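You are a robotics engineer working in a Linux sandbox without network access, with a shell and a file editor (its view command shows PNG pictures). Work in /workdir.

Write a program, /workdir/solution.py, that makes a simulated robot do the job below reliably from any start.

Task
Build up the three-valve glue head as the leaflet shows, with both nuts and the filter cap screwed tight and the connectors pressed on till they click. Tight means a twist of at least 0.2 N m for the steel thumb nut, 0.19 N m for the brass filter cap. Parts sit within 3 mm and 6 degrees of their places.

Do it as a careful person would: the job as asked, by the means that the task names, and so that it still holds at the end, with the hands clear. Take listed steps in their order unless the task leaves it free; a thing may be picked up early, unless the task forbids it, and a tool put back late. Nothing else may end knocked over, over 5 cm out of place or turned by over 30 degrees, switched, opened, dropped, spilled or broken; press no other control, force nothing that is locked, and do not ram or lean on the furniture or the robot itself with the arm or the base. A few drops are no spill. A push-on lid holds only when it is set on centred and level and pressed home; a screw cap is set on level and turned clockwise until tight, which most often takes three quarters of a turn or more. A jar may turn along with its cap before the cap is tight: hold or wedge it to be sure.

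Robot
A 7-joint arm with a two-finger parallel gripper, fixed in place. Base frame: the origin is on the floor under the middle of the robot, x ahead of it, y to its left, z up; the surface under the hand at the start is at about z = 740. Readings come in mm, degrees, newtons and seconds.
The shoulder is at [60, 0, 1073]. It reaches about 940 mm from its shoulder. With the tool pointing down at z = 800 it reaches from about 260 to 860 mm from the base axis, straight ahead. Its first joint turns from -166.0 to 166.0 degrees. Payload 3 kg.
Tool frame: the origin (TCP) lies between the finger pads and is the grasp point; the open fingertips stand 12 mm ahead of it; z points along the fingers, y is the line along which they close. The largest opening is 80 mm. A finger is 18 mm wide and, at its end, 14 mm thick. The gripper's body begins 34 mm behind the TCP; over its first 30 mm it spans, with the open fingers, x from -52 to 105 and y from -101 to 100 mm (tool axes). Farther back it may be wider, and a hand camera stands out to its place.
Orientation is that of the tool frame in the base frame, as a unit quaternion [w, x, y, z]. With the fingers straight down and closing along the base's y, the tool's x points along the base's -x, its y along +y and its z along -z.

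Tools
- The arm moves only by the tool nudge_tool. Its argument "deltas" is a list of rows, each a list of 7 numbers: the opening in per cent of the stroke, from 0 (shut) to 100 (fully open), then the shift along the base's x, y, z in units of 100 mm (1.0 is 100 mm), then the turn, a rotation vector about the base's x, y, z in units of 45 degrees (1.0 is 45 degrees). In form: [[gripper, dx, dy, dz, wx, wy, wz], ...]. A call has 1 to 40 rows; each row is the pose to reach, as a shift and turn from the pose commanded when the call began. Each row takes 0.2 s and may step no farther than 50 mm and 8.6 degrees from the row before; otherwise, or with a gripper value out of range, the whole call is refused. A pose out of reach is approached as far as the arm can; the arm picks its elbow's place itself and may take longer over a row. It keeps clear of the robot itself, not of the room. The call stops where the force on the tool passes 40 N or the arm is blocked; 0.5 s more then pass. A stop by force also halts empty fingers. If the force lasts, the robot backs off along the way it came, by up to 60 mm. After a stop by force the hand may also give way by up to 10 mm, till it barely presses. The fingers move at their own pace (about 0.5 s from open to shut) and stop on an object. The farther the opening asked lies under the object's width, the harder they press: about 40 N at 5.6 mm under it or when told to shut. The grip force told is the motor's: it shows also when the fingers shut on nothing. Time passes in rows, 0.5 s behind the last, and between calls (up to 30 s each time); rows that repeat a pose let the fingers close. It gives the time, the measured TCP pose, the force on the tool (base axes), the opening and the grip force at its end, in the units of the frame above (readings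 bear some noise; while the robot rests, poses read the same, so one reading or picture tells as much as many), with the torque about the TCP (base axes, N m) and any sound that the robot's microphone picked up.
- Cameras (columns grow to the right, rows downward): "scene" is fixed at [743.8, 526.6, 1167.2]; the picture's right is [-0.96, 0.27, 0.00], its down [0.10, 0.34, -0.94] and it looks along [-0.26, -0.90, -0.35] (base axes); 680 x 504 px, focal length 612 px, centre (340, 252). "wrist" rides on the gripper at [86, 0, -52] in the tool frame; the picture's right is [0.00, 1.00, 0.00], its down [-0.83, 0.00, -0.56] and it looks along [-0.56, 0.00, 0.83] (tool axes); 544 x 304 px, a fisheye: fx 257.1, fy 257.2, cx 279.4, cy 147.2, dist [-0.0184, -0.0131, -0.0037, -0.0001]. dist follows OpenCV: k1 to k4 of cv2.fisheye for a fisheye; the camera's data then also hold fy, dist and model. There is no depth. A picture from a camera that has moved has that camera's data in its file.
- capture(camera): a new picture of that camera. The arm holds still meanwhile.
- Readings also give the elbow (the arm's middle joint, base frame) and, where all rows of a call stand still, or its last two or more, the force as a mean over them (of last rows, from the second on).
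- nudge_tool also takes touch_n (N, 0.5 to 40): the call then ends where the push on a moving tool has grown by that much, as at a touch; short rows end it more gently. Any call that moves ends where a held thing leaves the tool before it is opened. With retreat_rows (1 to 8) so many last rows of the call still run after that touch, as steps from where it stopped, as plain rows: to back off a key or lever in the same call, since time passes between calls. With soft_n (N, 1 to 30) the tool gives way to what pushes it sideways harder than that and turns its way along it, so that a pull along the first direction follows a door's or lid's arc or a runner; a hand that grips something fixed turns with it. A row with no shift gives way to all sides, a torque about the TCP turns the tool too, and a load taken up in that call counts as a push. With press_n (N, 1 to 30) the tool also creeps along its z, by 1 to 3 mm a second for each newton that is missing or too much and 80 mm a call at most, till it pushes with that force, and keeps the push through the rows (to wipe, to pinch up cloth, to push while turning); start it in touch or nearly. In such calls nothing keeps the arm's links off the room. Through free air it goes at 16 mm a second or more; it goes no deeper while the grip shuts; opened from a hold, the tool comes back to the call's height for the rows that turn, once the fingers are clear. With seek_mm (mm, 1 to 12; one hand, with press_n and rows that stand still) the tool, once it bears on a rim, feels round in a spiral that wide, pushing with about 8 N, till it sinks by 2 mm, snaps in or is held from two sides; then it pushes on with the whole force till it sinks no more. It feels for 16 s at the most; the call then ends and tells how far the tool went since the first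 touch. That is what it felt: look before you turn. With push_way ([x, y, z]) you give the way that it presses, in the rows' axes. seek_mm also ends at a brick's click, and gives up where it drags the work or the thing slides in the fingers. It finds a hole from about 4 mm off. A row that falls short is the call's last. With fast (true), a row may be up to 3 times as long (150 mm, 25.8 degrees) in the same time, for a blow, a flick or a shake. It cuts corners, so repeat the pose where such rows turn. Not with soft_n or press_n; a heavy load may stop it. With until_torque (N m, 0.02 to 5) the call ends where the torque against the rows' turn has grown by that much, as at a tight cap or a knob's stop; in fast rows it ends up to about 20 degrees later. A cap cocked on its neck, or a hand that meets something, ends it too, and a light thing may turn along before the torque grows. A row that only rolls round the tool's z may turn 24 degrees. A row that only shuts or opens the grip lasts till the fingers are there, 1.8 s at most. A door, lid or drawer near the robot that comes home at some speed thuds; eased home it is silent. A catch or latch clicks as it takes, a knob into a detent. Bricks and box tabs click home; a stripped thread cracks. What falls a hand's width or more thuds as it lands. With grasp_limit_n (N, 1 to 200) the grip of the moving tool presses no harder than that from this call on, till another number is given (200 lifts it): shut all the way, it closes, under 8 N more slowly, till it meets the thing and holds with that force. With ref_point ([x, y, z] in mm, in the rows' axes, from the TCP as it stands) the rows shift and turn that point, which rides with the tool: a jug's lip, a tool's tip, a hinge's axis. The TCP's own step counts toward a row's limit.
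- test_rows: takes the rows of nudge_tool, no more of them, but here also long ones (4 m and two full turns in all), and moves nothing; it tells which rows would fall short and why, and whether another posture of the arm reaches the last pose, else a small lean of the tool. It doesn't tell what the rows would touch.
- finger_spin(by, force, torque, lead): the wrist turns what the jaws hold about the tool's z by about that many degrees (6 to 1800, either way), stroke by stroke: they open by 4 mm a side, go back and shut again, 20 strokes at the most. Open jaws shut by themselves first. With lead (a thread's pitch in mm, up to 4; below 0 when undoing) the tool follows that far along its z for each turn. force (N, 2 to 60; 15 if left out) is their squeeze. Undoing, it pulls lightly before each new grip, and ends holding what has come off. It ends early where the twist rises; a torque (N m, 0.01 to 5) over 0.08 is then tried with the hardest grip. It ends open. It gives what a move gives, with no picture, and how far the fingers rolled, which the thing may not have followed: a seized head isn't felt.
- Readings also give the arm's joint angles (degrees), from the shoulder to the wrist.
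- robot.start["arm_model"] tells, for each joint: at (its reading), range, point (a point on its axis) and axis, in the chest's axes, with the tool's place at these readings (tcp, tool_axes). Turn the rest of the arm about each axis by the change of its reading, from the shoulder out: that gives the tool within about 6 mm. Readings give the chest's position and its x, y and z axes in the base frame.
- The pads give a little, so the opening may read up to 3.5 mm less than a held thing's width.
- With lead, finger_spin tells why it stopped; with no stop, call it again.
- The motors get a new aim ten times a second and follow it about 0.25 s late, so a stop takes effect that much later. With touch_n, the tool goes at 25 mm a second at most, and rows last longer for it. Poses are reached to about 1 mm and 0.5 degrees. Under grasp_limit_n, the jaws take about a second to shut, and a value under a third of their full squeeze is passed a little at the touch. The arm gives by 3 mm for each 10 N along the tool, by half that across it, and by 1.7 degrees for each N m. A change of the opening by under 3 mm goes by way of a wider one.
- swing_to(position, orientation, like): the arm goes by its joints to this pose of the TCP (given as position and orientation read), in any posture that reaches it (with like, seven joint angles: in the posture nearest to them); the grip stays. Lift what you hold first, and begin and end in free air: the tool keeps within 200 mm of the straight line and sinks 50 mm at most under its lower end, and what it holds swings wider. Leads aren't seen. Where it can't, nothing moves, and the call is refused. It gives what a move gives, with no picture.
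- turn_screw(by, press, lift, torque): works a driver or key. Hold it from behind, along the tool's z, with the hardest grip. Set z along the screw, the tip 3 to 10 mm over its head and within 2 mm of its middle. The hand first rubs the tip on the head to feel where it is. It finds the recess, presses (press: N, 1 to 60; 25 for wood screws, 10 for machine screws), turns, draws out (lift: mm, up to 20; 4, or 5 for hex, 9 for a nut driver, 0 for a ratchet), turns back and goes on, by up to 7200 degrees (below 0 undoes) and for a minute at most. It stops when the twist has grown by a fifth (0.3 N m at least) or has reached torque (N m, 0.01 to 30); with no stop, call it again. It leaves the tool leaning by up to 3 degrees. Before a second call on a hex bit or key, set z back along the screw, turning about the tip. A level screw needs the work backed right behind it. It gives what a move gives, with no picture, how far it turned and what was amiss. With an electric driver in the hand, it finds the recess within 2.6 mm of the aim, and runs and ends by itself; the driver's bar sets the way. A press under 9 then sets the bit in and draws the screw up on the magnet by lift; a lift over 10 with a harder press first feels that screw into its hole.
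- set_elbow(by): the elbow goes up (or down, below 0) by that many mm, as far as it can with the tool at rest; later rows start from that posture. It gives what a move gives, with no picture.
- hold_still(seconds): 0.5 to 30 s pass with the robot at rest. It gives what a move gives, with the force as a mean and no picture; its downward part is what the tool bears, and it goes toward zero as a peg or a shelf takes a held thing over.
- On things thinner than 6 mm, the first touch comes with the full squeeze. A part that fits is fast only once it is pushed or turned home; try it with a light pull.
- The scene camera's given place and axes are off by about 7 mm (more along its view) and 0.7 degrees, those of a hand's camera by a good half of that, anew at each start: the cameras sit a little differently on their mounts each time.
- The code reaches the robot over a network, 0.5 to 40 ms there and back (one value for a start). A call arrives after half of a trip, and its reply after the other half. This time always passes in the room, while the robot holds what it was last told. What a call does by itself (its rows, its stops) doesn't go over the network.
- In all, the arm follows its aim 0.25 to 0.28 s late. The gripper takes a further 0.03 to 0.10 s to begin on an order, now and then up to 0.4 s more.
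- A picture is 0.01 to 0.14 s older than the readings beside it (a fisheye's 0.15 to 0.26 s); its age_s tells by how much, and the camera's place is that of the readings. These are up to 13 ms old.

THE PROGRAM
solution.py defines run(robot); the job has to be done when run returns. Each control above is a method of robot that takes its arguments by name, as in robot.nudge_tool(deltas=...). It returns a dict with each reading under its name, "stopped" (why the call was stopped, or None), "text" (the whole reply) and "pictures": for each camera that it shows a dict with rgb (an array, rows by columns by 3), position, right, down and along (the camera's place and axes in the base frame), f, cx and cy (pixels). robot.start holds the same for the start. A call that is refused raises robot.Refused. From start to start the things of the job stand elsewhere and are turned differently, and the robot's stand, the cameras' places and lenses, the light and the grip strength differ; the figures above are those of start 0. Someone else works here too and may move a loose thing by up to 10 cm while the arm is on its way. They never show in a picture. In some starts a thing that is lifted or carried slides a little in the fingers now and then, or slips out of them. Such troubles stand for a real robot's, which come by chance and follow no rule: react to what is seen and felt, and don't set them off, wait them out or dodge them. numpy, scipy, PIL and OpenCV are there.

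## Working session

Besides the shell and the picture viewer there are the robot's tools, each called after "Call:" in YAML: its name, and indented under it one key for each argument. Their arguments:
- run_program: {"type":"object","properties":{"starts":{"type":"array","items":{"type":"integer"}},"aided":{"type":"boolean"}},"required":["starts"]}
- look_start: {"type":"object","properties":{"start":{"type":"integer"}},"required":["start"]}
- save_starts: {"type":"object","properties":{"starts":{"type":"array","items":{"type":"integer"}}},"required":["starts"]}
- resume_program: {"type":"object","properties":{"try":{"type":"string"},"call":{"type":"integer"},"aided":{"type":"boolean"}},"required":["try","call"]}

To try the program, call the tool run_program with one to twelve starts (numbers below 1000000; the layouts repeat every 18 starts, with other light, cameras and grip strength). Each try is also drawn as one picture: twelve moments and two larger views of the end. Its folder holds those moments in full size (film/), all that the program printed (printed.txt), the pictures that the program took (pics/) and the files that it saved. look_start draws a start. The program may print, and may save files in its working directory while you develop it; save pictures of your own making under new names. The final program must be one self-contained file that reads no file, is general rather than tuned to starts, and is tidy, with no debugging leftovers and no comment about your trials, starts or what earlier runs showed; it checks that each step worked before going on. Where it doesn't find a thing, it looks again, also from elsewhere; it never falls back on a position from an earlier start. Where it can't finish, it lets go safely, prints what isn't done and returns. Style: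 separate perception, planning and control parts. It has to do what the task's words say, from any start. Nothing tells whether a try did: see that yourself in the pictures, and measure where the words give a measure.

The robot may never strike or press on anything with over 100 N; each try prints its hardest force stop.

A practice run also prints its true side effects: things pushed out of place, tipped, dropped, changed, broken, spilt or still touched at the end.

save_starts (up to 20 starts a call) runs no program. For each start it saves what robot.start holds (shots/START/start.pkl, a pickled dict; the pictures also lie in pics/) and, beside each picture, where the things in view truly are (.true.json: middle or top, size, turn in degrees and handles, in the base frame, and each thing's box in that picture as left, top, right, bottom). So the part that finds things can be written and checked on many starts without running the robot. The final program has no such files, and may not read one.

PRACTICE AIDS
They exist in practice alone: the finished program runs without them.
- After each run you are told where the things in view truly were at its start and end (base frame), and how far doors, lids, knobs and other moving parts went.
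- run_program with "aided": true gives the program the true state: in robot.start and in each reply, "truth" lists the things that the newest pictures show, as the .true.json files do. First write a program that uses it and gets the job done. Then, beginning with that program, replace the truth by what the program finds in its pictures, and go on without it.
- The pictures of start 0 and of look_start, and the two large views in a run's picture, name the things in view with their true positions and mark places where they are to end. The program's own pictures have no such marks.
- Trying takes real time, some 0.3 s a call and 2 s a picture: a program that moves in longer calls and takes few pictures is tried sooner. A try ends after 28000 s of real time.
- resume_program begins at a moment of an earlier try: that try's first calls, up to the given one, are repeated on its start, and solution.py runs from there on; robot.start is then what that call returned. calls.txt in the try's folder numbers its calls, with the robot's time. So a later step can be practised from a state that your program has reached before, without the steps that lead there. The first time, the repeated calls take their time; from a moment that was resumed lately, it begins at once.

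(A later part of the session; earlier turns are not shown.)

View /workdir/view/m.png

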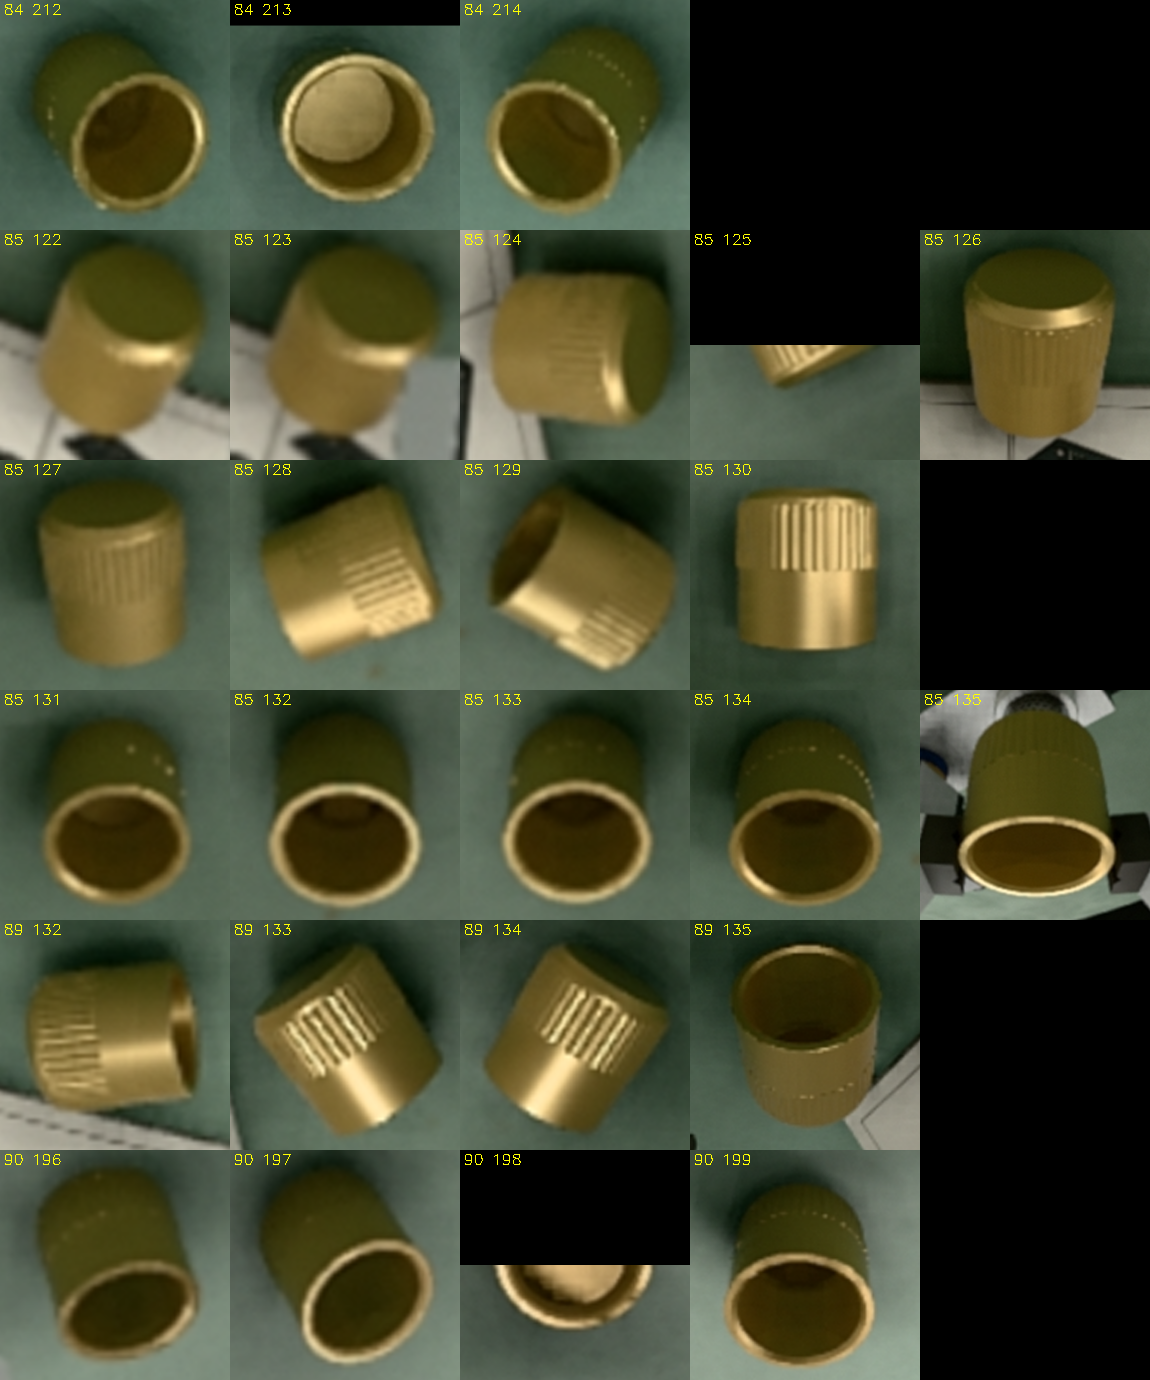

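```bash
cd /workdir/dev; ls; wc -l p*.py; cat p1_core.py p2_kit.py
```

```text
B0.pkl
B1.pkl
__pycache__
bak
base.py
build.sh
cal0.py
cal1.py
cal2.py
col0.py
crop.py
d_drop.py
d_head.py
d_nat.py
d_run.py
drop.json
e1.py
e2.py
e3.py
e4.py
ed1.py
ed10.py
ed11.py
ed12.py
ed13.py
ed2.py
ed3.py
ed4.py
ed5.py
ed6.py
ed7.py
ed8.py
ed9.py
edit.py
fit0.py
full.py
geo.py
lg.sh
lint.py
model0.py
mont.py
nat.json
o1.txt
o2.txt
p1_core.py
p2_kit.py
p3_view.py
p3b_find.py
p4_bench.py
p5_plan.py
p5b_grasp.py
p6_arm.py
p7_job.py
pv.py
slides.pkl
stills.pkl
t1.py
t10.py
t11.py
t12.py
t13.py
t14.py
t15.py
t16.py
t17.py
t18.py
t19.py
t2.py
t20.py
t21.py
t22.py
t23.py
t24.py
t25.py
t26.py
t27.py
t28.py
t29.py
t3.py
t30.py
t31.py
t32.py
t33.py
t34.py
t35.py
t36.py
t37.py
t38.py
t39.py
t4.py
t40.py
t41.py
t42.py
t43.py
t44.py
t45.py
t46.py
t47.py
t48.py
t49.py
t5.py
t50.py
t51.out
t51.py
t52.py
t53.py
t54.py
t55.py
t56.py
t57.py
t58.py
t59.py
t6.py
t60.py
t61.py
t62.py
t63.py
t64.py
t65.py
t66.py
t67.py
t68.py
t69.py
t7.py
t70.py
t71.py
t72.py
t73.py
t74.py
t75.py
t76.py
t77.py
t78.py
t79.py
t8.py
t9.py
vw.py
x0.npy
x1.py
x_arm.py
x_head.py
x_survey.py
   246 p1_core.py
   159 p2_kit.py
   264 p3_view.py
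   224 p3b_find.py
   357 p4_bench.py
   208 p5_plan.py
   334 p5b_grasp.py
   163 p6_arm.py
   600 p7_job.py
    14 pv.py
  2569 total
"""Builds the three-valve glue head of the leaflet.

Lengths are in mm, angles in degrees, forces in N; poses are 4x4 matrices in the base frame.
The parts of this file: geometry, the models of the kit, perception, planning, control, the job.
"""
import copy
import functools
import itertools
import re

import cv2
import numpy as np
from scipy import ndimage
from scipy.spatial.transform import Rotation

# ----------------------------------------------------------------------------------------------
# Geometry
# ----------------------------------------------------------------------------------------------

X, Y, Z = np.eye(3)


def unit(v):
    v = np.asarray(v, float)
    return v / (np.linalg.norm(v, axis=-1, keepdims=True) + 1e-12)


def shift(x=0.0, y=0.0, z=0.0):
    pose = np.eye(4)
    pose[:3, 3] = x, y, z
    return pose


def turn(axis, degrees):
    pose = np.eye(4)
    pose[:3, :3] = cv2.Rodrigues(np.radians(np.asarray(axis, float) * degrees))[0]
    return pose


def inverse(pose):
    out = np.eye(4)
    out[:3, :3] = pose[:3, :3].T
    out[:3, 3] = -pose[:3, 3] @ pose[:3, :3]
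    return out


def apply(pose, points):
    return np.asarray(points, float) @ pose[:3, :3].T + pose[:3, 3]


def nudged(pose, twist):
    """The pose after a shift and a turn (six numbers) in its own axes."""
    return pose @ shift(*twist[:3]) @ turn(twist[3:], 1.0)


def twist_of(pose):
    return np.r_[pose[:3, 3], Rotation.from_matrix(pose[:3, :3]).as_rotvec(degrees=True)]


def gap(a, b):
    """Shift and rotation vector, in base axes, that lead from pose a to pose b."""
    spin = Rotation.from_matrix(b[:3, :3] @ a[:3, :3].T).as_rotvec(degrees=True)
    return b[:3, 3] - a[:3, 3], spin


def between(a, b, share):
    move, spin = gap(a, b)
    pose = turn(spin, share) @ a
    pose[:3, 3] = a[:3, 3] + move * share
    return pose


def yaw_of(pose):
    return bearing(pose[:3, 0])


def bearing(point):
    return float(np.degrees(np.arctan2(point[1], point[0])))


def tilt_of(pose):
    return angle_between(pose[:3, 2], Z)


def angle_between(a, b):
    return float(np.degrees(np.arccos(np.clip(unit(a) @ unit(b), -1, 1))))


def wrap(degrees, period=360.0):
    return (degrees + period / 2) % period - period / 2


def lattice(*axes):
    """All combinations of the values along each axis, one point to a row."""
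    return np.stack(np.meshgrid(*axes, indexing='ij'), -1).reshape(-1, len(axes)).astype(float)


def distance(a, b):
    return float(np.linalg.norm(a[:3, 3] - b[:3, 3]))


class Solid:
    """A convex body: its bounding planes, its corners and sample points on its edges.

    An edge sample is a row of point, tangent and the normals of the two faces that meet there.
    """
    SIDES = 12

    def __init__(self, frame, planes=(), corners=(), edges=(), mantle=None):
        self.planes = np.reshape(planes, (-1, 4)) @ (inverse(frame) * np.outer((1, 1, 1, -1), (1, 1, 1, -1)))
        self.corners = apply(frame, np.reshape(corners, (-1, 3)))
        self.edges = np.concatenate([np.zeros((0, 4, 3)), *edges]) @ frame[:3, :3].T
        self.edges[:, 0] += frame[:3, 3]
        self.mantle = mantle and (frame, *mantle)


def box(x0, x1, y0, y1, z0, z1, step=3.0, edges='all', frame=np.eye(4)):
    low, high = np.array([x0, y0, z0], float), np.array([x1, y1, z1], float)
    planes = np.array([[*a, h] for a, h in zip(np.eye(3), high)]
                      + [[*-a, -l] for a, l in zip(np.eye(3), low)])
    samples = []
    for along in range(3):
        a, b = [k for k in range(3) if k != along]
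        count = max(2, int((high[along] - low[along]) / step))
        for sa, sb in itertools.product((-1, 1), repeat=2):
            if edges == 'none' or (edges == 'top' and (b, sb) != (2, 1)):
                continue
            rows = np.zeros((count, 4, 3))
            rows[:, 0, along] = np.linspace(low[along], high[along], count + 2)[1:-1]
            rows[:, 0, a] = high[a] if sa > 0 else low[a]
            rows[:, 0, b] = high[b] if sb > 0 else low[b]
            rows[:, 1, along], rows[:, 2, a], rows[:, 3, b] = 1, sa, sb
            samples.append(rows)
    corners = np.array(list(itertools.product((x0, x1), (y0, y1), (z0, z1))), float)
    return Solid(frame, np.resize(planes, (Solid.SIDES + 2, 4)), corners, samples)


def spokes(count):
    angles = (np.arange(count) + 0.5) * 2 * np.pi / count
    return np.stack([np.cos(angles), np.sin(angles), 0 * angles], 1)


def circle_samples(radius, z, face, wall):
    out = spokes(int(np.clip(2.2 * radius, 10, 36)))
    flat = face * Z + 0 * out
    return np.stack([radius * out + z * Z, np.cross(Z, out), flat, out if wall else flat], 1)


def rod(radius, z0, z1, frame=np.eye(4), rims=(True, True), sides=True):
    """A cylinder along the z of its frame; rims and sides tell which outlines show in pictures."""
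    offsets = np.r_[np.full(Solid.SIDES, radius * np.cos(np.pi / Solid.SIDES)), z1, -z0]
    planes = np.c_[np.vstack([spokes(Solid.SIDES), Z, -Z]), offsets]
    corners = np.vstack([radius * spokes(16) + z * Z for z in (z0, z1)])
    samples = [circle_samples(radius, z, face, True) for z, face, shown in zip((z0, z1), (-1, 1), rims) if shown]
    return Solid(frame, planes, corners, samples, (radius, z0, z1) if sides else None)


def rim(radius, z, frame=np.eye(4), face=1):
    """The edge of a hole or a spot on a flat face."""
    return Solid(frame, edges=[circle_samples(radius, z, face, False)])


class Shape:
    """A rigid thing made of convex solids."""

    def __init__(self, *solids):
        self.solids = [s for s in solids if len(s.planes)]
        self.planes = np.array([s.planes for s in self.solids])
        self.corners = np.vstack([s.corners for s in self.solids])
        self.edges = np.concatenate([s.edges for s in solids])
        self.mantles = [s.mantle for s in solids if s.mantle]
        ends = np.cumsum([len(s.corners) for s in self.solids])
        self.spans = [slice(a, b) for a, b in zip([0, *ends], ends)]
        self.middle = (self.corners.min(0) + self.corners.max(0)) / 2
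        self.sizes = np.sort(np.ptp(self.corners, axis=0))
        self.radius = np.linalg.norm(self.corners - self.middle, axis=1).max()

    def outline(self, eye):
        """Points and tangents of the edges that face the eye, in the shape's own frame."""
        facing = np.einsum('nkj,nj->nk', self.edges[:, 2:], unit(eye - self.edges[:, 0])).max(1) > 0.02
        points, tangents = [self.edges[facing, 0]], [self.edges[facing, 1]]
        for frame, radius, z0, z1 in self.mantles:
            level = apply(inverse(frame), eye) * (1, 1, 0)
            near = radius / (np.linalg.norm(level) + 1e-9)
            if near < 0.8:
                heights = np.linspace(z0, z1, max(2, int((z1 - z0) / 2.5)) + 2)[1:-1, None] * Z
                for side in (-1, 1):
                    foot = near * unit(level) + side * np.sqrt(1 - near ** 2) * np.cross(Z, unit(level))
                    points.append(apply(frame, radius * foot + heights))
                    tangents.append(np.tile(frame[:3, 2], (len(heights), 1)))
        return np.vstack(points), np.vstack(tangents)

    def hides(self, eye, points, margin=-0.25):
        """Which points lie behind this shape (grown by margin), all in the shape's own frame."""
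        sight = eye - points
        length = np.linalg.norm(sight, axis=1)
        sight = sight / length[:, None]
        along = ((self.middle - points) * sight).sum(1)
        aside = np.linalg.norm(self.middle - points - along[:, None] * sight, axis=1)
        near = np.flatnonzero((aside < self.radius + abs(margin)) & (along > -self.radius))
        hidden = np.zeros(len(points), bool)
        if len(near):
            normals = self.planes[..., :3].reshape(-1, 3).T
            slack = self.planes[..., 3].ravel() + margin - points[near] @ normals
            rate = sight[near] @ normals + 1e-9
            size = (len(near), *self.planes.shape[:2])
            cross = (slack / rate).reshape(size)
            leaving = (rate > 0).reshape(size)
            enter = np.where(leaving, 0, cross).max(2).clip(0)
            leave = np.minimum(np.where(leaving, cross, np.inf).min(2), length[near, None])
            hidden[near] = (leave > enter + 0.05).any(1)
        return hidden

    def clearance(self, points):
        """About how far the points (own frame) are from the shape; below 0 inside it."""
        heights = np.einsum('nj,skj->nsk', points, self.planes[..., :3]) - self.planes[..., 3]
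        return heights.max(2).min(1)


class Body:
    """A shape at a pose."""

    def __init__(self, kind, pose, shape=None):
        self.kind = kind
        self.pose = pose
        self.shape = shape or SHAPES[kind]

    @property
    def place(self):
        return self.pose[:3, 3]

    @property
    def middle(self):
        return apply(self.pose, self.shape.middle)

    @property
    def points(self):
        return apply(self.pose, np.vstack([self.shape.corners, self.shape.edges[:, 0]]))

    def hides(self, eye, points, margin=-0.25):
        back = inverse(self.pose)
        return self.shape.hides(apply(back, eye), apply(back, points), margin)

    def clearance(self, points):
        """About how far the nearest of the points is from the body; below 0 inside it."""
        return self.shape.clearance(apply(inverse(self.pose), points)).min()


# ----------------------------------------------------------------------------------------------
# The kit and the hand
#
# A part's frame has its origin in the middle of its foot, with z up as it is fitted. The manifold's
# origin is on the table under valve 2, with x toward the filter port and y away from its front.
# ----------------------------------------------------------------------------------------------

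TABLE = 740.0
VALVES = (-65.0, 0.0, 65.0)
STUDS = (-32.5, 32.5)
PORT = 132.0
DECK = 56.0
RACK_SLOTS = [shift(x, 0, 4) for x in (-45, 0, 45)]
SOCKET = shift(0, -31, 10)
GLAND = shift(z=13.9) @ turn(X, 90)
THREAD_LEAD = 1.5
FINGER = 14.5
LEAFLET_HALF_WIDTH, LEAFLET_LEAN = 213.3, turn(X, -27.7)

SHAPES = {
    'manifold': Shape(
        box(-93, 157, -23, 23, 32, 56.3, edges='top'), box(-93, 157, -20, 20, 0, 32, edges='none'),
        box(-124, 188, -34.5, 34.5, 0, 3, step=6),
        *[rod(3.9, 56, 126.3, shift(x), rims=(False, True)) for x in STUDS],
        *[rod(6.3, 56, 68, shift(x)) for x in VALVES], *[rim(3.5, 68, shift(x)) for x in VALVES],
        rod(15.6, 56, 68, shift(PORT)), rim(11.4, 68, shift(PORT))),
    'screws': Shape(*[rod(4.5, 3, 6.5, shift(*spot)) for spot in lattice((-111, 175.5), (-24, 24))]),
    'deck': Shape(box(-93, 157, -23, 23, 0, 0.3)),
    'leaflet': Shape(box(-LEAFLET_HALF_WIDTH, LEAFLET_HALF_WIDTH, 0, 2, 0, 305, step=10, frame=LEAFLET_LEAN),
                     box(-LEAFLET_HALF_WIDTH, LEAFLET_HALF_WIDTH, 2, 175, 0, 1, edges='none')),
    'rack': Shape(box(-69.2, 69.2, -18, 18, 0, 28.6)),
    'seal': Shape(rod(12.9, 0, 8), rim(7.9, 8), rim(7.9, 0, face=-1)),
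    'plunger': Shape(rod(6, 24.5, 49, rims=(True, False)), rod(4.45, 49, 50.3, rims=(False, True), sides=False),
                     rod(6, 31.6, 42.5, sides=False), rod(2, 6, 24.5, rims=(False, False)),
                     rod(0.8, 0, 6, rims=(False, False), sides=False)),
    'tube': Shape(rod(13.9, 0, 6.1), rod(9.4, 6, 37.8), rod(4, 37.8, 48.4, rims=(True, False)),
                  rod(2.2, 48.4, 51.2, rims=(False, True), sides=False)),
    'coil': Shape(box(-16.8, 16.8, -16.8, 16.8, 0, 34.1), rim(10.1, 34.1), box(-10.8, 10.8, -42.7, -16.8, 0, 9.9),
                  box(-6.1, 6.1, -34.7, -27.3, 9.9, 15.8, step=2)),
    'bar': Shape(box(-78.9, 78.9, -11.9, 11.9, 0, 9.8), *[rim(5.1, 9.8, shift(x)) for x in VALVES],
                 *[rim(4.7, 9.8, shift(x)) for x in STUDS]),
    'nut': Shape(rod(13.4, 6.1, 15.6), rim(4.3, 15.6), rod(7.6, 0, 6.1, rims=(True, False)), rim(4.3, 0, face=-1)),
    'connector': Shape(box(-10.8, 10.8, -10.7, 10.7, 1, 23.5), box(-10, 10, -10, 10, 0, 1, edges='none'), rim(2.5, 25),
                       rod(6.2, 10.7, 16.5, GLAND), rod(5.7, 16.5, 19.3, GLAND, rims=(False, False)),
                       rod(4.1, 19.3, 20.7, GLAND, rims=(False, True), sides=False)),
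    'filter': Shape(rod(10.4, 0, 46.2), rim(7.9, 46.2)),
    'cap': Shape(rod(19.9, 0, 39.8), rod(16.6, 39.8, 43, rims=(False, True), sides=False), rim(16, 0, face=-1)),
}

# The colour that fills a thing's silhouette, and the colour that is not to be seen right round it.
COLOURS = {'deck': ('white', 'white'), 'rack': ('white', 'white'),
           'seal': ('blue', 'blue'), 'bar': ('red', 'red'), 'tube': ('brass', 'brass'), 'cap': ('brass', 'brass'),
           'coil': ('thing', 'grey'), 'connector': ('grey', 'grey'), 'nut': ('grey', 'grey'),
           'filter': ('steel', 'grey'), 'plunger': ('steel', 'grey')}

# Marks that tell which way round a thing stands: the connector's gland and the coil's contact, as colour and spots.
MARKS = {'connector': ('dark', apply(GLAND, np.vstack([r * spokes(8) + z * Z
                                                       for r, z in ((2.5, 20.8), (5.8, 18), (6.3, 14))]))),
         'coil': ('brass', lattice((-4, -2, 0, 2, 4), (-33, -31, -29), [16]))}

# After how many degrees about its z a thing is the same again; 0 for round things.
PERIODS = {'deck': 180, 'rack': 180, 'bar': 180, 'coil': 360, 'connector': 360}


class Grip:
    """Where the pads may bite: a point of the part, the hand's turn about its z, the width there, and a cost."""

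    def __init__(self, point, yaw, width, cost=0.0):
        self.frame, self.width, self.cost = shift(*point) @ turn(Z, yaw), width, cost


class Part:
    """How a kind of part is fitted and handled.

    seats: its places on the manifold. mouth: how far over its seat it first meets what guides it.
    lies: turns into its other rests. thread: how far over its seat it comes to rest before it is turned.
    """

    def __init__(self, name, seats, mouth, grips, lies=(), squeeze=35.0, thread=0.0):
        self.name, self.seats, self.mouth, self.grips = name, seats, mouth, grips
        self.lies, self.squeeze, self.thread = list(lies), squeeze, thread


ON_SIDES = [turn(Y, 90), turn(Y, -90), turn(X, -90)]
UPSIDE_DOWN = turn(Y, 180)

# In the order of the leaflet.
PARTS = {
    'seal': Part('seal', [shift(x, 0, DECK) for x in VALVES], 12, [Grip((0, 0, 7), 0, 25.8)], [turn(Y, 90)]),
    'plunger': Part('plunger needle', [shift(x, 0, 46) for x in VALVES], 22,
                    [Grip((0, 0, 38), 0, 12), Grip((0, 0, 45), 0, 12, 25)], [turn(Y, 90)]),
    'tube': Part('core tube', [shift(x, 0, 64) for x in VALVES], 32,
                 [Grip((0, 0, 27), 0, 18.8), Grip((0, 0, 34), 0, 18.8, 25)], [turn(Y, 96.5)]),
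    'coil': Part('valve coil', [shift(x, 0, 70) for x in VALVES], 34,
                 [*[Grip((0, 0, z), yaw, 33.6, cost) for yaw in (0, 180) for z, cost in ((26, 0), (30, 10))],
                  *[Grip((0, 0, 22), yaw, 33.6) for yaw in (90, 270)]], [*ON_SIDES, UPSIDE_DOWN]),
    'bar': Part('clamp bar', [shift(0, 0, 104)], 22,
                [Grip((x, 0, 7.5), 0, 23.8, abs(x)) for x in (0, -16, 16, -50, 50, -68, 68)], [turn(X, 90)]),
    'nut': Part('thumb nut', [shift(x, 0, 114) for x in STUDS], 12, [Grip((0, 0, 11.5), 0, 26.4)],
                [UPSIDE_DOWN, turn(Y, 90), turn(Y, 50)], thread=7.3),
    'connector': Part('connector', [shift(x, 0, 70) @ SOCKET for x in VALVES], 8,
                      [Grip((0, 0, 14), 90, 21.4), Grip((0, 0, 14), 270, 21.4, 15),
                       *[Grip((0, -4.9, 14), yaw, 31.2, 30) for yaw in (0, 180)]], [*ON_SIDES, UPSIDE_DOWN]),
    'filter': Part('filter screen', [shift(PORT, 0, 44)], 24,
                   [Grip((0, 0, 34), 0, 21.2), Grip((0, 0, 42), 0, 21.2, 25)], [turn(Y, 90)], squeeze=20.0),
    'cap': Part('filter cap', [shift(PORT, 0, DECK)], 12, [Grip((0, 0, 35), 0, 39.8)], [turn(Y, 90), UPSIDE_DOWN],
                thread=5.0),
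}
STEPS = [(kind, index) for kind, part in PARTS.items() for index in range(len(part.seats))]


def name_of(kind, index):
    return PARTS[kind].name + f' {index + 1}' * (len(PARTS[kind].seats) > 1)


class Rest:
    """A way for a thing to lie on a level: its turn from upright, its middle's height and the yaws to try."""

    def __init__(self, kind, spin=np.eye(4)):
        shape = SHAPES[kind]
        self.turn = spin
        self.height = -apply(spin, shape.corners - shape.middle)[:, 2].min()
        period = PERIODS.get(kind, 0) if abs(spin[2, 2]) > 0.99 else 360
        step = min(12.0, np.degrees(0.25 * shape.sizes[1] / shape.radius))
        self.yaws = np.linspace(0, period, int(period / step) + 1, endpoint=False)


def hand_shape(width):
    """The fingers and the underside of the gripper, a little too large, as they hide things."""
    solids = [box(-24, 24, -102, 102, -100, -32, edges='none')]
    for side in (1, -1):
        solids.append(box(-10.5, 10.5, *sorted([side * (width / 2 - 1.5), side * (width / 2 + 16)]), -14, 13.5,
                          edges='none'))
        solids.append(box(-12, 12, *sorted([side * width / 2, side * (width / 2 + 28)]), -40, -10, edges='none'))
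    return Shape(*solids)


def skin(x0, x1, y0, y1, z0, z1, pitch):
    """Points on the faces of a box."""
    low, high = np.array([x0, y0, z0]), np.array([x1, y1, z1])
    points = lattice(*[np.linspace(a, b, int(abs(b - a) / pitch) + 2) for a, b in zip(low, high)])
    return points[((points == low) | (points == high)).any(1)]


@functools.lru_cache(64)
def hand_points(width):
    """Points all over the hand in the tool frame: fingers, body, the box on its back, the camera and its arm."""
    finger = np.vstack([skin(-9, 9, 0, FINGER, -6, 12, 4), skin(-10, 10, 0, 21, -11, -6, 5),
                        skin(-10.5, 10.5, 0, 26.5, -34, -11, 6)]) + width / 2 * Y
    return np.vstack([finger, finger * (1, -1, 1), skin(-18.5, 18.5, -102, 102, -62, -31, 7),
                      skin(-32, 32, -102, 102, -105, -64, 12), skin(-53, -28, -16, 16, -80, -41, 6),
                      skin(76, 113, -14, 14, -90, -44, 8), skin(31, 76, -8, 8, -105, -62, 10)])


def swept_points(*widths):
    """Points all over the hand with its fingers shut and at each of the widths: nothing may pass between them."""
    return np.unique(np.vstack([hand_points(round(width)) for width in (0, *widths)]), axis=0)
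```

```bash
cd /workdir/dev; cat p3_view.py p3b_find.py
```

```text
# ----------------------------------------------------------------------------------------------
# Perception: cameras and the fitting of shapes to edges
# ----------------------------------------------------------------------------------------------


def ramp(values, zero, one):
    return np.clip((values - zero) / (one - zero), 0, 1)


def colour_maps(image, valid):
    """For each material, how much each pixel looks like it (0 to 255), judged against the green table top."""
    logs = np.log(cv2.GaussianBlur(image, (0, 0), 0.6) + 12)
    tones = np.dstack([logs[..., 0] - logs[..., 1], logs[..., 2] - logs[..., 1], logs[..., 1]])
    lit = tones[valid & (image[..., 1] > 45)]
    counts, reds, blues = np.histogram2d(lit[:, 0], lit[:, 1], 70, [(-0.6, 0.1), (-0.5, 0.2)])
    greenish = np.add.outer(reds[1:], blues[1:]) < -0.16
    peak = np.unravel_index(np.argmax(ndimage.gaussian_filter(counts * greenish, 1.5)), counts.shape)
    ground = np.array([reds[peak[0]] + 0.005, blues[peak[1]] + 0.005])
    red, blue = np.moveaxis(tones[..., :2] - ground, 2, 0)
    plain = np.float32(valid & (np.abs(red - blue) < 0.1) & (np.abs(red + blue + 0.08) < 0.15))
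    usual = np.r_[ground, np.median(tones[plain > 0, 2]) if plain.any() else 4.8]

    def spread(values):
        return cv2.resize(cv2.GaussianBlur(values[::4, ::4], (0, 0), 5), image.shape[1::-1])

    local = (spread(tones * plain[..., None]) + 0.02 * usual) / (spread(plain)[..., None] + 0.02)
    red, blue, light = np.moveaxis((tones - local).astype(np.float32), 2, 0)
    maps = {'red': ramp(red, 0.45, 0.7) * ramp(red + blue, 0.3, 0.55),
            'blue': ramp(blue - red, 0.2, 0.45) * ramp(blue, 0.12, 0.3) * ramp(light + blue, -1.2, -0.9)}
    maps['brass'] = ramp(red - blue, 0.15, 0.35) * ramp(light + red, -1.2, -0.8) * (1 - maps['red'])
    pale = np.maximum(ramp(red + blue, 0.04, 0.16), ramp(np.abs(light + 0.1), 0.45, 0.8))
    maps['grey'] = pale * (1 - np.max(list(maps.values()), 0))
    maps['thing'] = np.max(list(maps.values()), 0)
    maps['white'] = maps['thing'] * ramp(light, -0.1, 0.15)
    maps['steel'] = np.maximum(maps['grey'], ramp(light, -0.2, -0.45) * (1 - maps['thing']))
    maps['dark'] = ramp(light, -0.55, -0.95)
    maps['table'] = (1 - maps['thing']) * ramp(red + blue, 0.1, 0.05)
    return {colour: np.uint8(255 * values + 0.5) for colour, values in maps.items()}


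class Mount:
    """How the hand camera really sits, as a correction of the place that is told for it."""
    DOUBT = (3, 3, 3, 0.5, 0.5, 0.5, 0.003)

    def __init__(self):
        self.correction = np.eye(4)
        self.zoom = 1.0


class View:
    """A picture with its camera and, for the hand camera, the state of the hand."""
    FIELD = np.radians(58)
    WOBBLE = (0.15, 0.15, 0.15, 0.04, 0.04, 0.04)

    def __init__(self, picture, mount=None, tool=None, width=80.0):
        left, _, right = np.linalg.svd(np.array([picture[k] for k in ('right', 'down', 'along')], float).T)
        self.told = shift(*picture['position'])
        self.told[:3, :3] = left @ right
        self.mount = mount or Mount()
        self.wobble = np.eye(4)
        self.focal = np.array([picture['f'], picture.get('fy', picture['f'])], float)
        self.centre = np.array([picture['cx'], picture['cy']], float)
        self.dist = np.array(picture['dist']) if picture.get('model') == 'fisheye' else None
        self.image = np.asarray(picture['rgb'])[..., :3].astype(np.float32)
        self.tool = tool
        self.fingers = [] if tool is None else [Body('hand', tool, hand_shape(width))]
        self.covers = {}

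    def gain(self):
        """What makes up for the fainter edges in the shade."""
        return np.clip(110 / (cv2.GaussianBlur(self.image.max(2), (0, 0), 6) + 10), 1, 2.5)

    def maps(self):
        return colour_maps(self.image, self.free(()) > 0)

    def shows(self, colour):
        return self.maps[colour] * np.float32(1 / 255)

    def free(self, bodies):
        """1 where the picture shows neither the hand nor any of the bodies, else 0."""
        height, width = self.image.shape[:2]
        coarse = np.dstack(np.meshgrid(np.arange(0, width, 2), np.arange(0, height, 2)))
        covered, far = ~self.frames(coarse, 0), None
        for body in (*self.fingers, *bodies):
            key = body.kind, body.pose.tobytes()
            if key not in self.covers:
                far = self.eye + 3000 * self.rays(coarse).reshape(-1, 3) if far is None else far
                self.covers[key] = body.hides(self.eye, far, 1.5).reshape(covered.shape)
            covered = covered | self.covers[key]
        return cv2.resize(np.float32(~covered), (width, height), interpolation=cv2.INTER_NEAREST)

    def scale(self, point):
        """Pixels to a mm at the point."""
        return self.focal[0] / np.linalg.norm(point - self.eye)

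    @property
    def pose(self):
        return self.told @ self.mount.correction @ self.wobble

    @property
    def eye(self):
        return self.pose[:3, 3]

    def bend(self, angle):
        k, square = self.dist, angle * angle
        return 1 + square * (k[0] + square * (k[1] + square * (k[2] + square * k[3])))

    def pixels(self, local):
        side = np.hypot(local[..., 0], local[..., 1]) + 1e-9
        if self.dist is None:
            scale = 1 / np.maximum(local[..., 2], 1e-3)
        else:
            angle = np.minimum(np.arctan2(side, local[..., 2]), 1.3)
            scale = angle * self.bend(angle) / side
        return local[..., :2] * scale[..., None] * self.focal * self.mount.zoom + self.centre

    def project(self, points):
        return self.pixels(apply(inverse(self.pose), points))

    def rays(self, pixels):
        flat = (np.asarray(pixels, float) - self.centre) / self.focal / self.mount.zoom
        side = np.linalg.norm(flat, axis=-1, keepdims=True) + 1e-9
        angle = np.arctan(side) if self.dist is None else np.minimum(side, 1.15)
        if self.dist is not None:
            for _ in range(6):
                angle = np.minimum(side, 1.15) / self.bend(angle)
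        return np.concatenate([flat / side * np.sin(angle), np.cos(angle)], -1) @ self.pose[:3, :3].T

    def frames(self, pixels, border=3):
        height, width = self.image.shape[:2]
        inside = ((pixels >= border) & (pixels <= (width - 1 - border, height - 1 - border))).all(-1)
        if self.dist is not None:
            inside &= np.linalg.norm((pixels - self.centre) / self.focal, axis=-1) < self.FIELD - border / self.focal[0]
        return inside

    def sees(self, points, others=()):
        seen = self.frames(self.project(points))
        for body in (*self.fingers, *others):
            index = np.flatnonzero(seen)
            if len(index):
                seen[index] = ~body.hides(self.eye, points[index])
        return seen


def sample(image, pixels, how=cv2.INTER_LINEAR, border=cv2.BORDER_REPLICATE):
    pixels = np.asarray(pixels, np.float32)
    grid = pixels if pixels.ndim == 3 else pixels[None]
    values = cv2.remap(image, grid[..., 0], grid[..., 1], how, borderMode=border)
    return values if pixels.ndim == 3 else values[0]


def visible_outline(view, body, others=()):
    """Points and tangents of those edges of the body that the view shows."""
    local, tangents = body.shape.outline(apply(inverse(body.pose), view.eye))
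    points = apply(body.pose, local)
    seen = view.sees(points, [body] + [other for other in others if other is not body])
    return points[seen], tangents[seen] @ body.pose[:3, :3].T


def match_edges(view, body, others, span):
    """Seeks the picture's edge across each visible outline point of the body, up to span pixels off.

    Gives the points, the edge normals in the picture, the offsets found and their weights.
    """
    points, tangents = visible_outline(view, body, others)
    if not len(points):
        return points, np.zeros((0, 2)), np.zeros(0), np.zeros(0)
    pixels = view.project(points)
    along = unit(view.project(points + 0.1 * tangents) - pixels)
    across = np.stack([along[:, 1], -along[:, 0]], 1)
    steps = np.arange(-span - 1, span + 1.01, 0.25)
    line = pixels[:, None] + steps[:, None] * across[:, None]
    profile = sum(sample(view.image, line + k * along[:, None], cv2.INTER_CUBIC) for k in (-1, 0, 1)) / 3
    slope = np.linalg.norm(profile[:, 4:] - profile[:, :-4], axis=2) * sample(view.gain, pixels)[:, None]
    steps = steps[3:-3]
    before, here, after = slope[:, :-2], slope[:, 1:-1], slope[:, 2:]
    merit = np.sqrt(np.minimum(here, 90)) * np.exp(-(steps / span) ** 2) * ((here >= before) & (here >= after))
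    pick = np.arange(len(points)), merit.argmax(1)
    curve = np.minimum(before[pick] - 2 * here[pick] + after[pick], -1e-6)
    offsets = steps[pick[1]] + 0.125 * np.clip((before[pick] - after[pick]) / curve, -1, 1)
    weights = np.clip((here[pick] - 5) / 20, 0, 1) * (merit[pick] > 0)
    return points, across, offsets, weights


def edge_rates(view, frame, points, across):
    """How far the edges move in the picture as the points follow a twist of the frame."""
    pixels = view.project(points)
    pull = np.stack([((view.project(points + 0.02 * axis) - pixels) * across).sum(1) / 0.02
                     for axis in frame[:3, :3].T], 1)
    return np.c_[pull, np.cross(apply(inverse(frame), points), pull) * np.pi / 180]


def trust(offsets, weights, span):
    return weights / (1 + (offsets / np.maximum(0.45, 0.3 * span)) ** 2) ** 2 / 0.5 ** 2


def agreement(offsets, weights):
    return float(np.mean(weights * np.exp(-(offsets / 0.9) ** 2)))


def fit(body, views, doubt, others=(), off=3.0, frame=None):
    """Moves the body, which may be some mm off, till its outline lies on the edges of the views.

    doubt: how unsure its pose is, as six standard deviations in the frame (level and at its middle if left out).
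    Gives the share of the outline that found an edge.
    """
    first = shift(*body.middle) if frame is None else frame
    frame, local = first, inverse(first) @ body.pose
    stiffness = np.diag(1 / np.maximum(doubt, 1e-3) ** 2)
    for narrowing in (1, 0.65, 0.4, 0):
        blocks = []
        for view in views:
            span = round(float(np.clip(narrowing * off * view.scale(body.middle), 1.5 + narrowing, 14)) * 4) / 4
            points, across, offsets, weights = match_edges(view, body, others, span)
            if len(points):
                blocks.append((edge_rates(view, frame, points, across), offsets, weights, np.full(len(points), span)))
        if sum(len(block[1]) for block in blocks) < 8:
            return 0.0
        rates, offsets, weights, spans = (np.concatenate(part) for part in zip(*blocks))
        drift, step = twist_of(inverse(first) @ frame), np.zeros(6)
        for width in (2 * spans, spans, spans):
            weighed = rates.T * trust(offsets - rates @ step, weights, width)
            step = np.linalg.solve(weighed @ rates + stiffness, weighed @ offsets - stiffness @ drift)
        frame = nudged(frame, step)
        body.pose = frame @ local
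    return agreement(offsets - rates @ step, weights)


def calibrate(views, bodies, doubts, spans=(4, 3, 2, 1.5, 1.5)):
    """Fits the camera's mount together with the bodies and the small pose errors of each view."""
    mount = views[0].mount
    sigma = np.r_[Mount.DOUBT, np.ravel(doubts), np.tile(View.WOBBLE, len(views))]
    stiffness = np.diag(1 / np.maximum(sigma, 1e-4) ** 2)
    firsts = [b.pose for b in bodies]
    for span in spans:
        blocks = []
        for (v, view), (b, body) in itertools.product(enumerate(views), enumerate(bodies)):
            points, across, offsets, weights = match_edges(view, body, bodies, span)
            if len(points):
                rates = np.zeros((len(points), len(sigma)))
                at = 7 + 6 * (len(bodies) + v)
                rates[:, :6] = rates[:, at:at + 6] = -edge_rates(view, view.pose, points, across)
                rates[:, 6] = ((view.project(points) - view.centre) * across).sum(1)
                rates[:, 7 + 6 * b:13 + 6 * b] = edge_rates(view, body.pose, points, across)
                blocks.append((rates, offsets, weights))
        rates, offsets, weights = (np.concatenate(part) for part in zip(*blocks))
        drift = np.concatenate([twist_of(mount.correction), [mount.zoom - 1]]
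                               + [twist_of(inverse(f) @ b.pose) for f, b in zip(firsts, bodies)]
                               + [twist_of(view.wobble) for view in views])
        step = np.zeros(len(sigma))
        for width in (2 * span, span, span):
            weighed = rates.T * trust(offsets - rates @ step, weights, width) / 4
            step = np.linalg.solve(weighed @ rates + stiffness, weighed @ offsets - stiffness @ drift)
        mount.correction, mount.zoom = nudged(mount.correction, step[:6]), mount.zoom + step[6]
        twists = step[7:].reshape(-1, 6)
        for body, twist in zip(bodies, twists):
            body.pose = nudged(body.pose, twist)
        for view, twist in zip(views, twists[len(bodies):]):
            view.wobble = nudged(view.wobble, twist)
    return agreement(offsets - rates @ step, weights)


# ----------------------------------------------------------------------------------------------
# Perception: silhouettes and the search for things
# ----------------------------------------------------------------------------------------------


class Window:
    """A small, straight picture cut out of a view, centred on a point and scaled in mm at that point."""
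    BAND = cv2.getStructuringElement(cv2.MORPH_ELLIPSE, (7, 7))

    def __init__(self, view, centre, half, pitch):
        self.eye, self.pitch = view.eye, pitch
        self.range = np.linalg.norm(centre - self.eye)
        along = (centre - self.eye) / self.range
        right = unit(np.cross(along, view.pose[:3, 1]))
        self.axes = np.array([right, np.cross(along, right), along])
        steps = np.arange(-half, half + 1) * pitch
        self.pixels = view.project(centre + np.dstack(np.meshgrid(steps, steps)) @ self.axes[:2])

    def place(self, points):
        """Where points show, in pixels from the window's middle."""
        local = (points - self.eye) @ self.axes.T
        return local[..., :2] * (self.range / self.pitch / np.maximum(local[..., 2:], 0.2 * self.range))

    def stencil(self, body, half):
        """Weights for the body's silhouette and for a narrow band round it, each summing to 1."""
        mask = np.zeros((2 * half + 1, 2 * half + 1), np.uint8)
        spots = ((self.place(apply(body.pose, body.shape.corners)) + half) * 16).astype(np.int32)
        for part in body.shape.spans:
            cv2.fillConvexPoly(mask, cv2.convexHull(spots[part]), 1, cv2.LINE_4, 4)
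        band = cv2.dilate(mask, self.BAND) - mask
        return [layer * np.float32(1 / max(1, cv2.countNonZero(layer))) for layer in (mask, band)]


class Evidence:
    """What some views show of one kind of thing, leaving out what the bodies already known explain."""

    def __init__(self, kind, views, known):
        self.kind, self.shape, self.views, self.known = kind, SHAPES[kind], views, known
        self.pitch = float(np.clip(self.shape.radius / 18, 1, 6))
        self.reach = float(np.clip(0.4 * self.shape.radius, 12, 50))
        self.layers = []
        inner, outer = COLOURS[kind]
        for view in views:
            free = view.free(known)
            self.layers.append(cv2.merge([view.shows(inner) * free, -view.shows(outer) * free, free]))

    def hints(self, frame, half_x, half_y, height, allowed):
        """Spots in a rectangle round the frame's origin where the views agree on a patch of the thing's colour."""
        breadth = self.shape.sizes[1]
        pitch = breadth / 6
        xs, ys = np.arange(-half_x, half_x, pitch), np.arange(-half_y, half_y, pitch)
        points = apply(frame, lattice(xs, ys, [0])).reshape(len(xs), len(ys), 3) * (1, 1, 0) + height * Z
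        votes = sum(sample(layers, view.project(points), border=cv2.BORDER_CONSTANT)
                    for view, layers in zip(self.views, self.layers))
        near, far = (cv2.GaussianBlur(votes, (0, 0), spread) for spread in (1.5, 6))
        hope = near[..., 0] / (near[..., 2] + 0.3) - 1.6 * far[..., 0] / (far[..., 2] + 0.3)
        hopeful = (hope > 0.12) & allowed(points)
        points, hope, spots = points[hopeful], hope[hopeful], []
        while len(hope) and len(spots) < 40:
            spots.append(points[hope.argmax()])
            apart = np.linalg.norm(points - spots[-1], axis=1) > 1.3 * self.reach
            points, hope = points[apart], hope[apart]
        return spots

    def scores(self, centre, turns, offsets):
        """How well the silhouettes match (1 at best), for each turn and each offset of the middle from centre."""
        half = int(1.15 * self.shape.radius / self.pitch) + 4
        spare = int(1.3 * np.linalg.norm(offsets, axis=-1).max() / self.pitch) + 1
        cuts = []
        for view, layers in zip(self.views, self.layers):
            if view.frames(view.project(centre), -0.5 * self.shape.radius * view.scale(centre)):
                window = Window(view, centre, half + spare, self.pitch)
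                cut = sample(layers, window.pixels, border=cv2.BORDER_CONSTANT)
                cuts.append((cut[..., 2].mean() ** 2 / window.range, window, cut))
        cuts = sorted(cuts, key=lambda entry: -entry[0])[:4]
        bodies = [Body(self.kind, shift(*centre) @ t @ shift(*-self.shape.middle)) for t in turns]
        total, weight = np.zeros((2, len(turns), *offsets.shape[:2]))
        for _, window, cut in cuts:
            spots = window.place(centre + offsets) + spare
            votes, free = np.ascontiguousarray(cut[..., :2]), np.ascontiguousarray(cut[..., 2])
            for k, body in enumerate(bodies):
                inside, band = window.stencil(body, half)
                total[k] += sample(cv2.matchTemplate(votes, cv2.merge([inside, band]), cv2.TM_CCORR), spots)
                weight[k] += sample(cv2.matchTemplate(free, inside, cv2.TM_CCORR), spots)
        return total / np.maximum(weight, 0.8 + 0.4 * (len(cuts) > 1))

    def likeness(self, body):
        return float(self.scores(body.middle, [shift(*-body.place) @ body.pose], np.zeros((1, 1, 3)))[0, 0, 0])

    def marked(self, body):
        """Whether the body's mark is where its pose has it: 1 if so, 0 if not, a half where it is hidden."""
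        colour, spots = MARKS[self.kind]
        spots, votes = apply(body.pose, spots), [0.5] * 4
        for view in self.views:
            votes += list(sample(view.shows(colour), view.project(spots))[view.sees(spots, [body, *self.known])])
        return float(np.mean(votes))

    def merit(self, body, share):
        """How sure it is that the body is there, given the share of its outline that lies on edges.

        Silhouettes only count against the table.
        """
        raised = body.points[:, 2].min() > TABLE + 3.5
        merit = share * (0.65 if raised else self.likeness(body) + 0.3)
        return merit * (0.6 + 0.5 * self.marked(body)) if self.kind in MARKS else merit

    def matches(self, spots, rests, level=TABLE):
        """For each spot and rest, the body on the level nearby whose silhouettes match best, with its score."""
        steps = np.linspace(-self.reach, self.reach, 2 * int(self.reach / self.pitch) + 1)
        offsets = lattice(steps, steps, [0]).reshape(len(steps), len(steps), 3)
        found = []
        for spot, rest in itertools.product(spots, rests):
            turns = [turn(Z, yaw) @ rest.turn for yaw in rest.yaws]
            centre = np.array([spot[0], spot[1], level + rest.height])
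            for _ in range(2):
                scores = self.scores(centre, turns, offsets)
                k, i, j = np.unravel_index(scores.argmax(), scores.shape)
                centre = centre + offsets[i, j]
                if scores[k, i, j] < 0.35 or np.abs(offsets[i, j]).max() < self.reach - 0.1:
                    break
            if scores[k, i, j] > 0.25:
                pose = shift(*centre) @ turns[k] @ shift(*-self.shape.middle)
                found.append((scores[k, i, j], Body(self.kind, pose)))
        return sorted(found, key=lambda entry: -entry[0])


def attitudes(kind):
    """Turns that cover every way in which a part may lie or lean."""
    if kind in PERIODS:
        leans = [np.eye(4)] + [turn(axis, 24) for axis in spokes(6)]
        leans += [turn(Y, pitch) for pitch in (-34, -14, -6, 6, 14, 34) if kind == 'bar']
        spins = [lean @ spin for spin in [np.eye(4), *PARTS[kind].lies] for lean in leans]
    else:
        spins = [turn(Y, tilt) for tilt in range(0, 181, 10)]
    return [turn(Z, yaw) @ spin for spin in spins for yaw in Rest(kind, spin).yaws]


class StrayEdges:
    """The edges in some views that no known body explains and that may be those of a kind of part.

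    They betray a part also where it lies or leans on other things.
    """
    PITCH = 1.25

    def __init__(self, kind, views, known):
        self.kind, self.views, self.known = kind, views, known
        self.fields = [self.field(view) for view in views]

    def field(self, view):
        """For each pixel, the direction of the edge there as a complex number of twice its angle, 1 long if sharp."""
        slopes = (cv2.Sobel(view.image, -1, 0, 1) - 1j * cv2.Sobel(view.image, -1, 1, 0)) * view.gain[..., None] / 8
        field = (slopes ** 2).sum(2) / ((abs(slopes) ** 2).sum(2) + 120)
        stray = view.free([body for body in self.known if body.kind == 'leaflet'])
        if COLOURS[self.kind][0] in ('red', 'blue', 'brass'):
            stray *= cv2.dilate(view.shows(COLOURS[self.kind][0]), Window.BAND)
        for body in self.known:
            points, tangents = visible_outline(view, body, self.known)
            ends = np.stack([view.project(points + side * tangents) for side in (-2.5, 2.5)], 1)
            cv2.polylines(stray, np.int32(16 * ends), False, 0, 3, cv2.LINE_8, 4)
        return cv2.GaussianBlur(np.float32(np.dstack([field.real, field.imag]) * stray[..., None]), (0, 0), 1.2)

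    @staticmethod
    def bearings(view, points, tangents):
        along = unit(view.project(points + 0.1 * tangents) - view.project(points))
        return np.float32(np.c_[along[:, 0] ** 2 - along[:, 1] ** 2, 2 * along[:, 0] * along[:, 1]])

    def support(self, body):
        """How well stray edges follow the body's visible outline, 1 at best."""
        votes = [np.zeros(15)]
        for view, field in zip(self.views, self.fields):
            points, tangents = visible_outline(view, body, self.known)
            if len(points):
                votes.append((sample(field, view.project(points)) * self.bearings(view, points, tangents)).sum(1))
        return float(np.concatenate(votes).mean())

    def draw(self, body):
        """Moves the body step by step to where its outline has more support."""
        best = self.support(body)
        for step in (4, 4, 2, 2, 1):
            for twist in step * np.kron(np.diag([1, 1, 1] + [75 / body.shape.radius] * 3), [[1], [-1]]):
                middle = body.pose @ shift(*body.shape.middle)
                trial = Body(body.kind, nudged(middle, twist) @ shift(*-body.shape.middle))
                support = self.support(trial)
                if support > best:
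                    best, body.pose = support, trial.pose

    def matches(self, frame, halves, heights):
        """Lowers the part, in each attitude and all over a rectangle round the frame's origin, till it touches.

        heights: gives the height of what stands under any points. Gives the bodies that stray edges follow best.
        """
        kind, shape, pitch = self.kind, SHAPES[self.kind], self.PITCH
        border, span = int(shape.radius / pitch) + 2, np.int32(np.divide(halves, pitch))
        size = np.r_[2 * (span + border) + 1, int(130 / pitch) + 2 * border]
        grid = frame @ shift(*-pitch * (span + border), -2 * pitch)
        plan = apply(grid, pitch * lattice(range(size[0]), range(size[1]), [0]))
        slabs = np.split(plan[:, None], size[0])
        blocks = [np.vstack([sample(field, view.project(slab + pitch * np.outer(range(size[2]), Z)),
                                    border=cv2.BORDER_CONSTANT) for slab in slabs]).reshape(-1, 2)
                  for view, field in zip(self.views, self.fields)]
        floor = heights(plan) / pitch + 2
        spots = np.int32(lattice(*[range(border, border + 2 * n + 1, 2) for n in span]))
        columns, strides = spots @ (size[1], 1), np.array([size[1] * size[2], size[2], 1])
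        hull, found = np.vstack([shape.corners, shape.edges[::2, 0]]) - shape.middle, []
        if kind == 'bar':
            hull = np.vstack([hull, hull * (1, 0.6, 1), hull * (1, 0.2, 1)])
        for spin in attitudes(kind):
            cells = apply(spin, hull) / pitch
            levels = (floor[columns[:, None] + np.int32(np.round(cells[:, :2])) @ (size[1], 1)] - cells[:, 2]).max(1)
            levels = np.int32(np.minimum(levels + 0.5, size[2] - border))
            body = Body(kind, frame @ shift(z=DECK + 20) @ spin @ shift(*-shape.middle))
            scores, count = np.zeros(len(spots)), 15
            for view, block in zip(self.views, blocks):
                points, tangents = (part[::2] for part in visible_outline(view, body))
                offsets = np.int32(np.round((points - body.middle) @ grid[:3, :3] / pitch)) @ strides
                votes = block.take((columns * size[2] + levels)[:, None] + offsets, 0, mode='clip')
                scores += votes.reshape(len(spots), -1) @ self.bearings(view, points, tangents).ravel()
                count += len(points)
            best = scores.argmax()
            pose = grid @ shift(*pitch * np.r_[spots[best], levels[best]]) @ spin @ shift(*-shape.middle)
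            found.append((scores[best] / count, Body(kind, pose)))
        return [body for _, body in sorted(found, key=lambda entry: -entry[0])]
```

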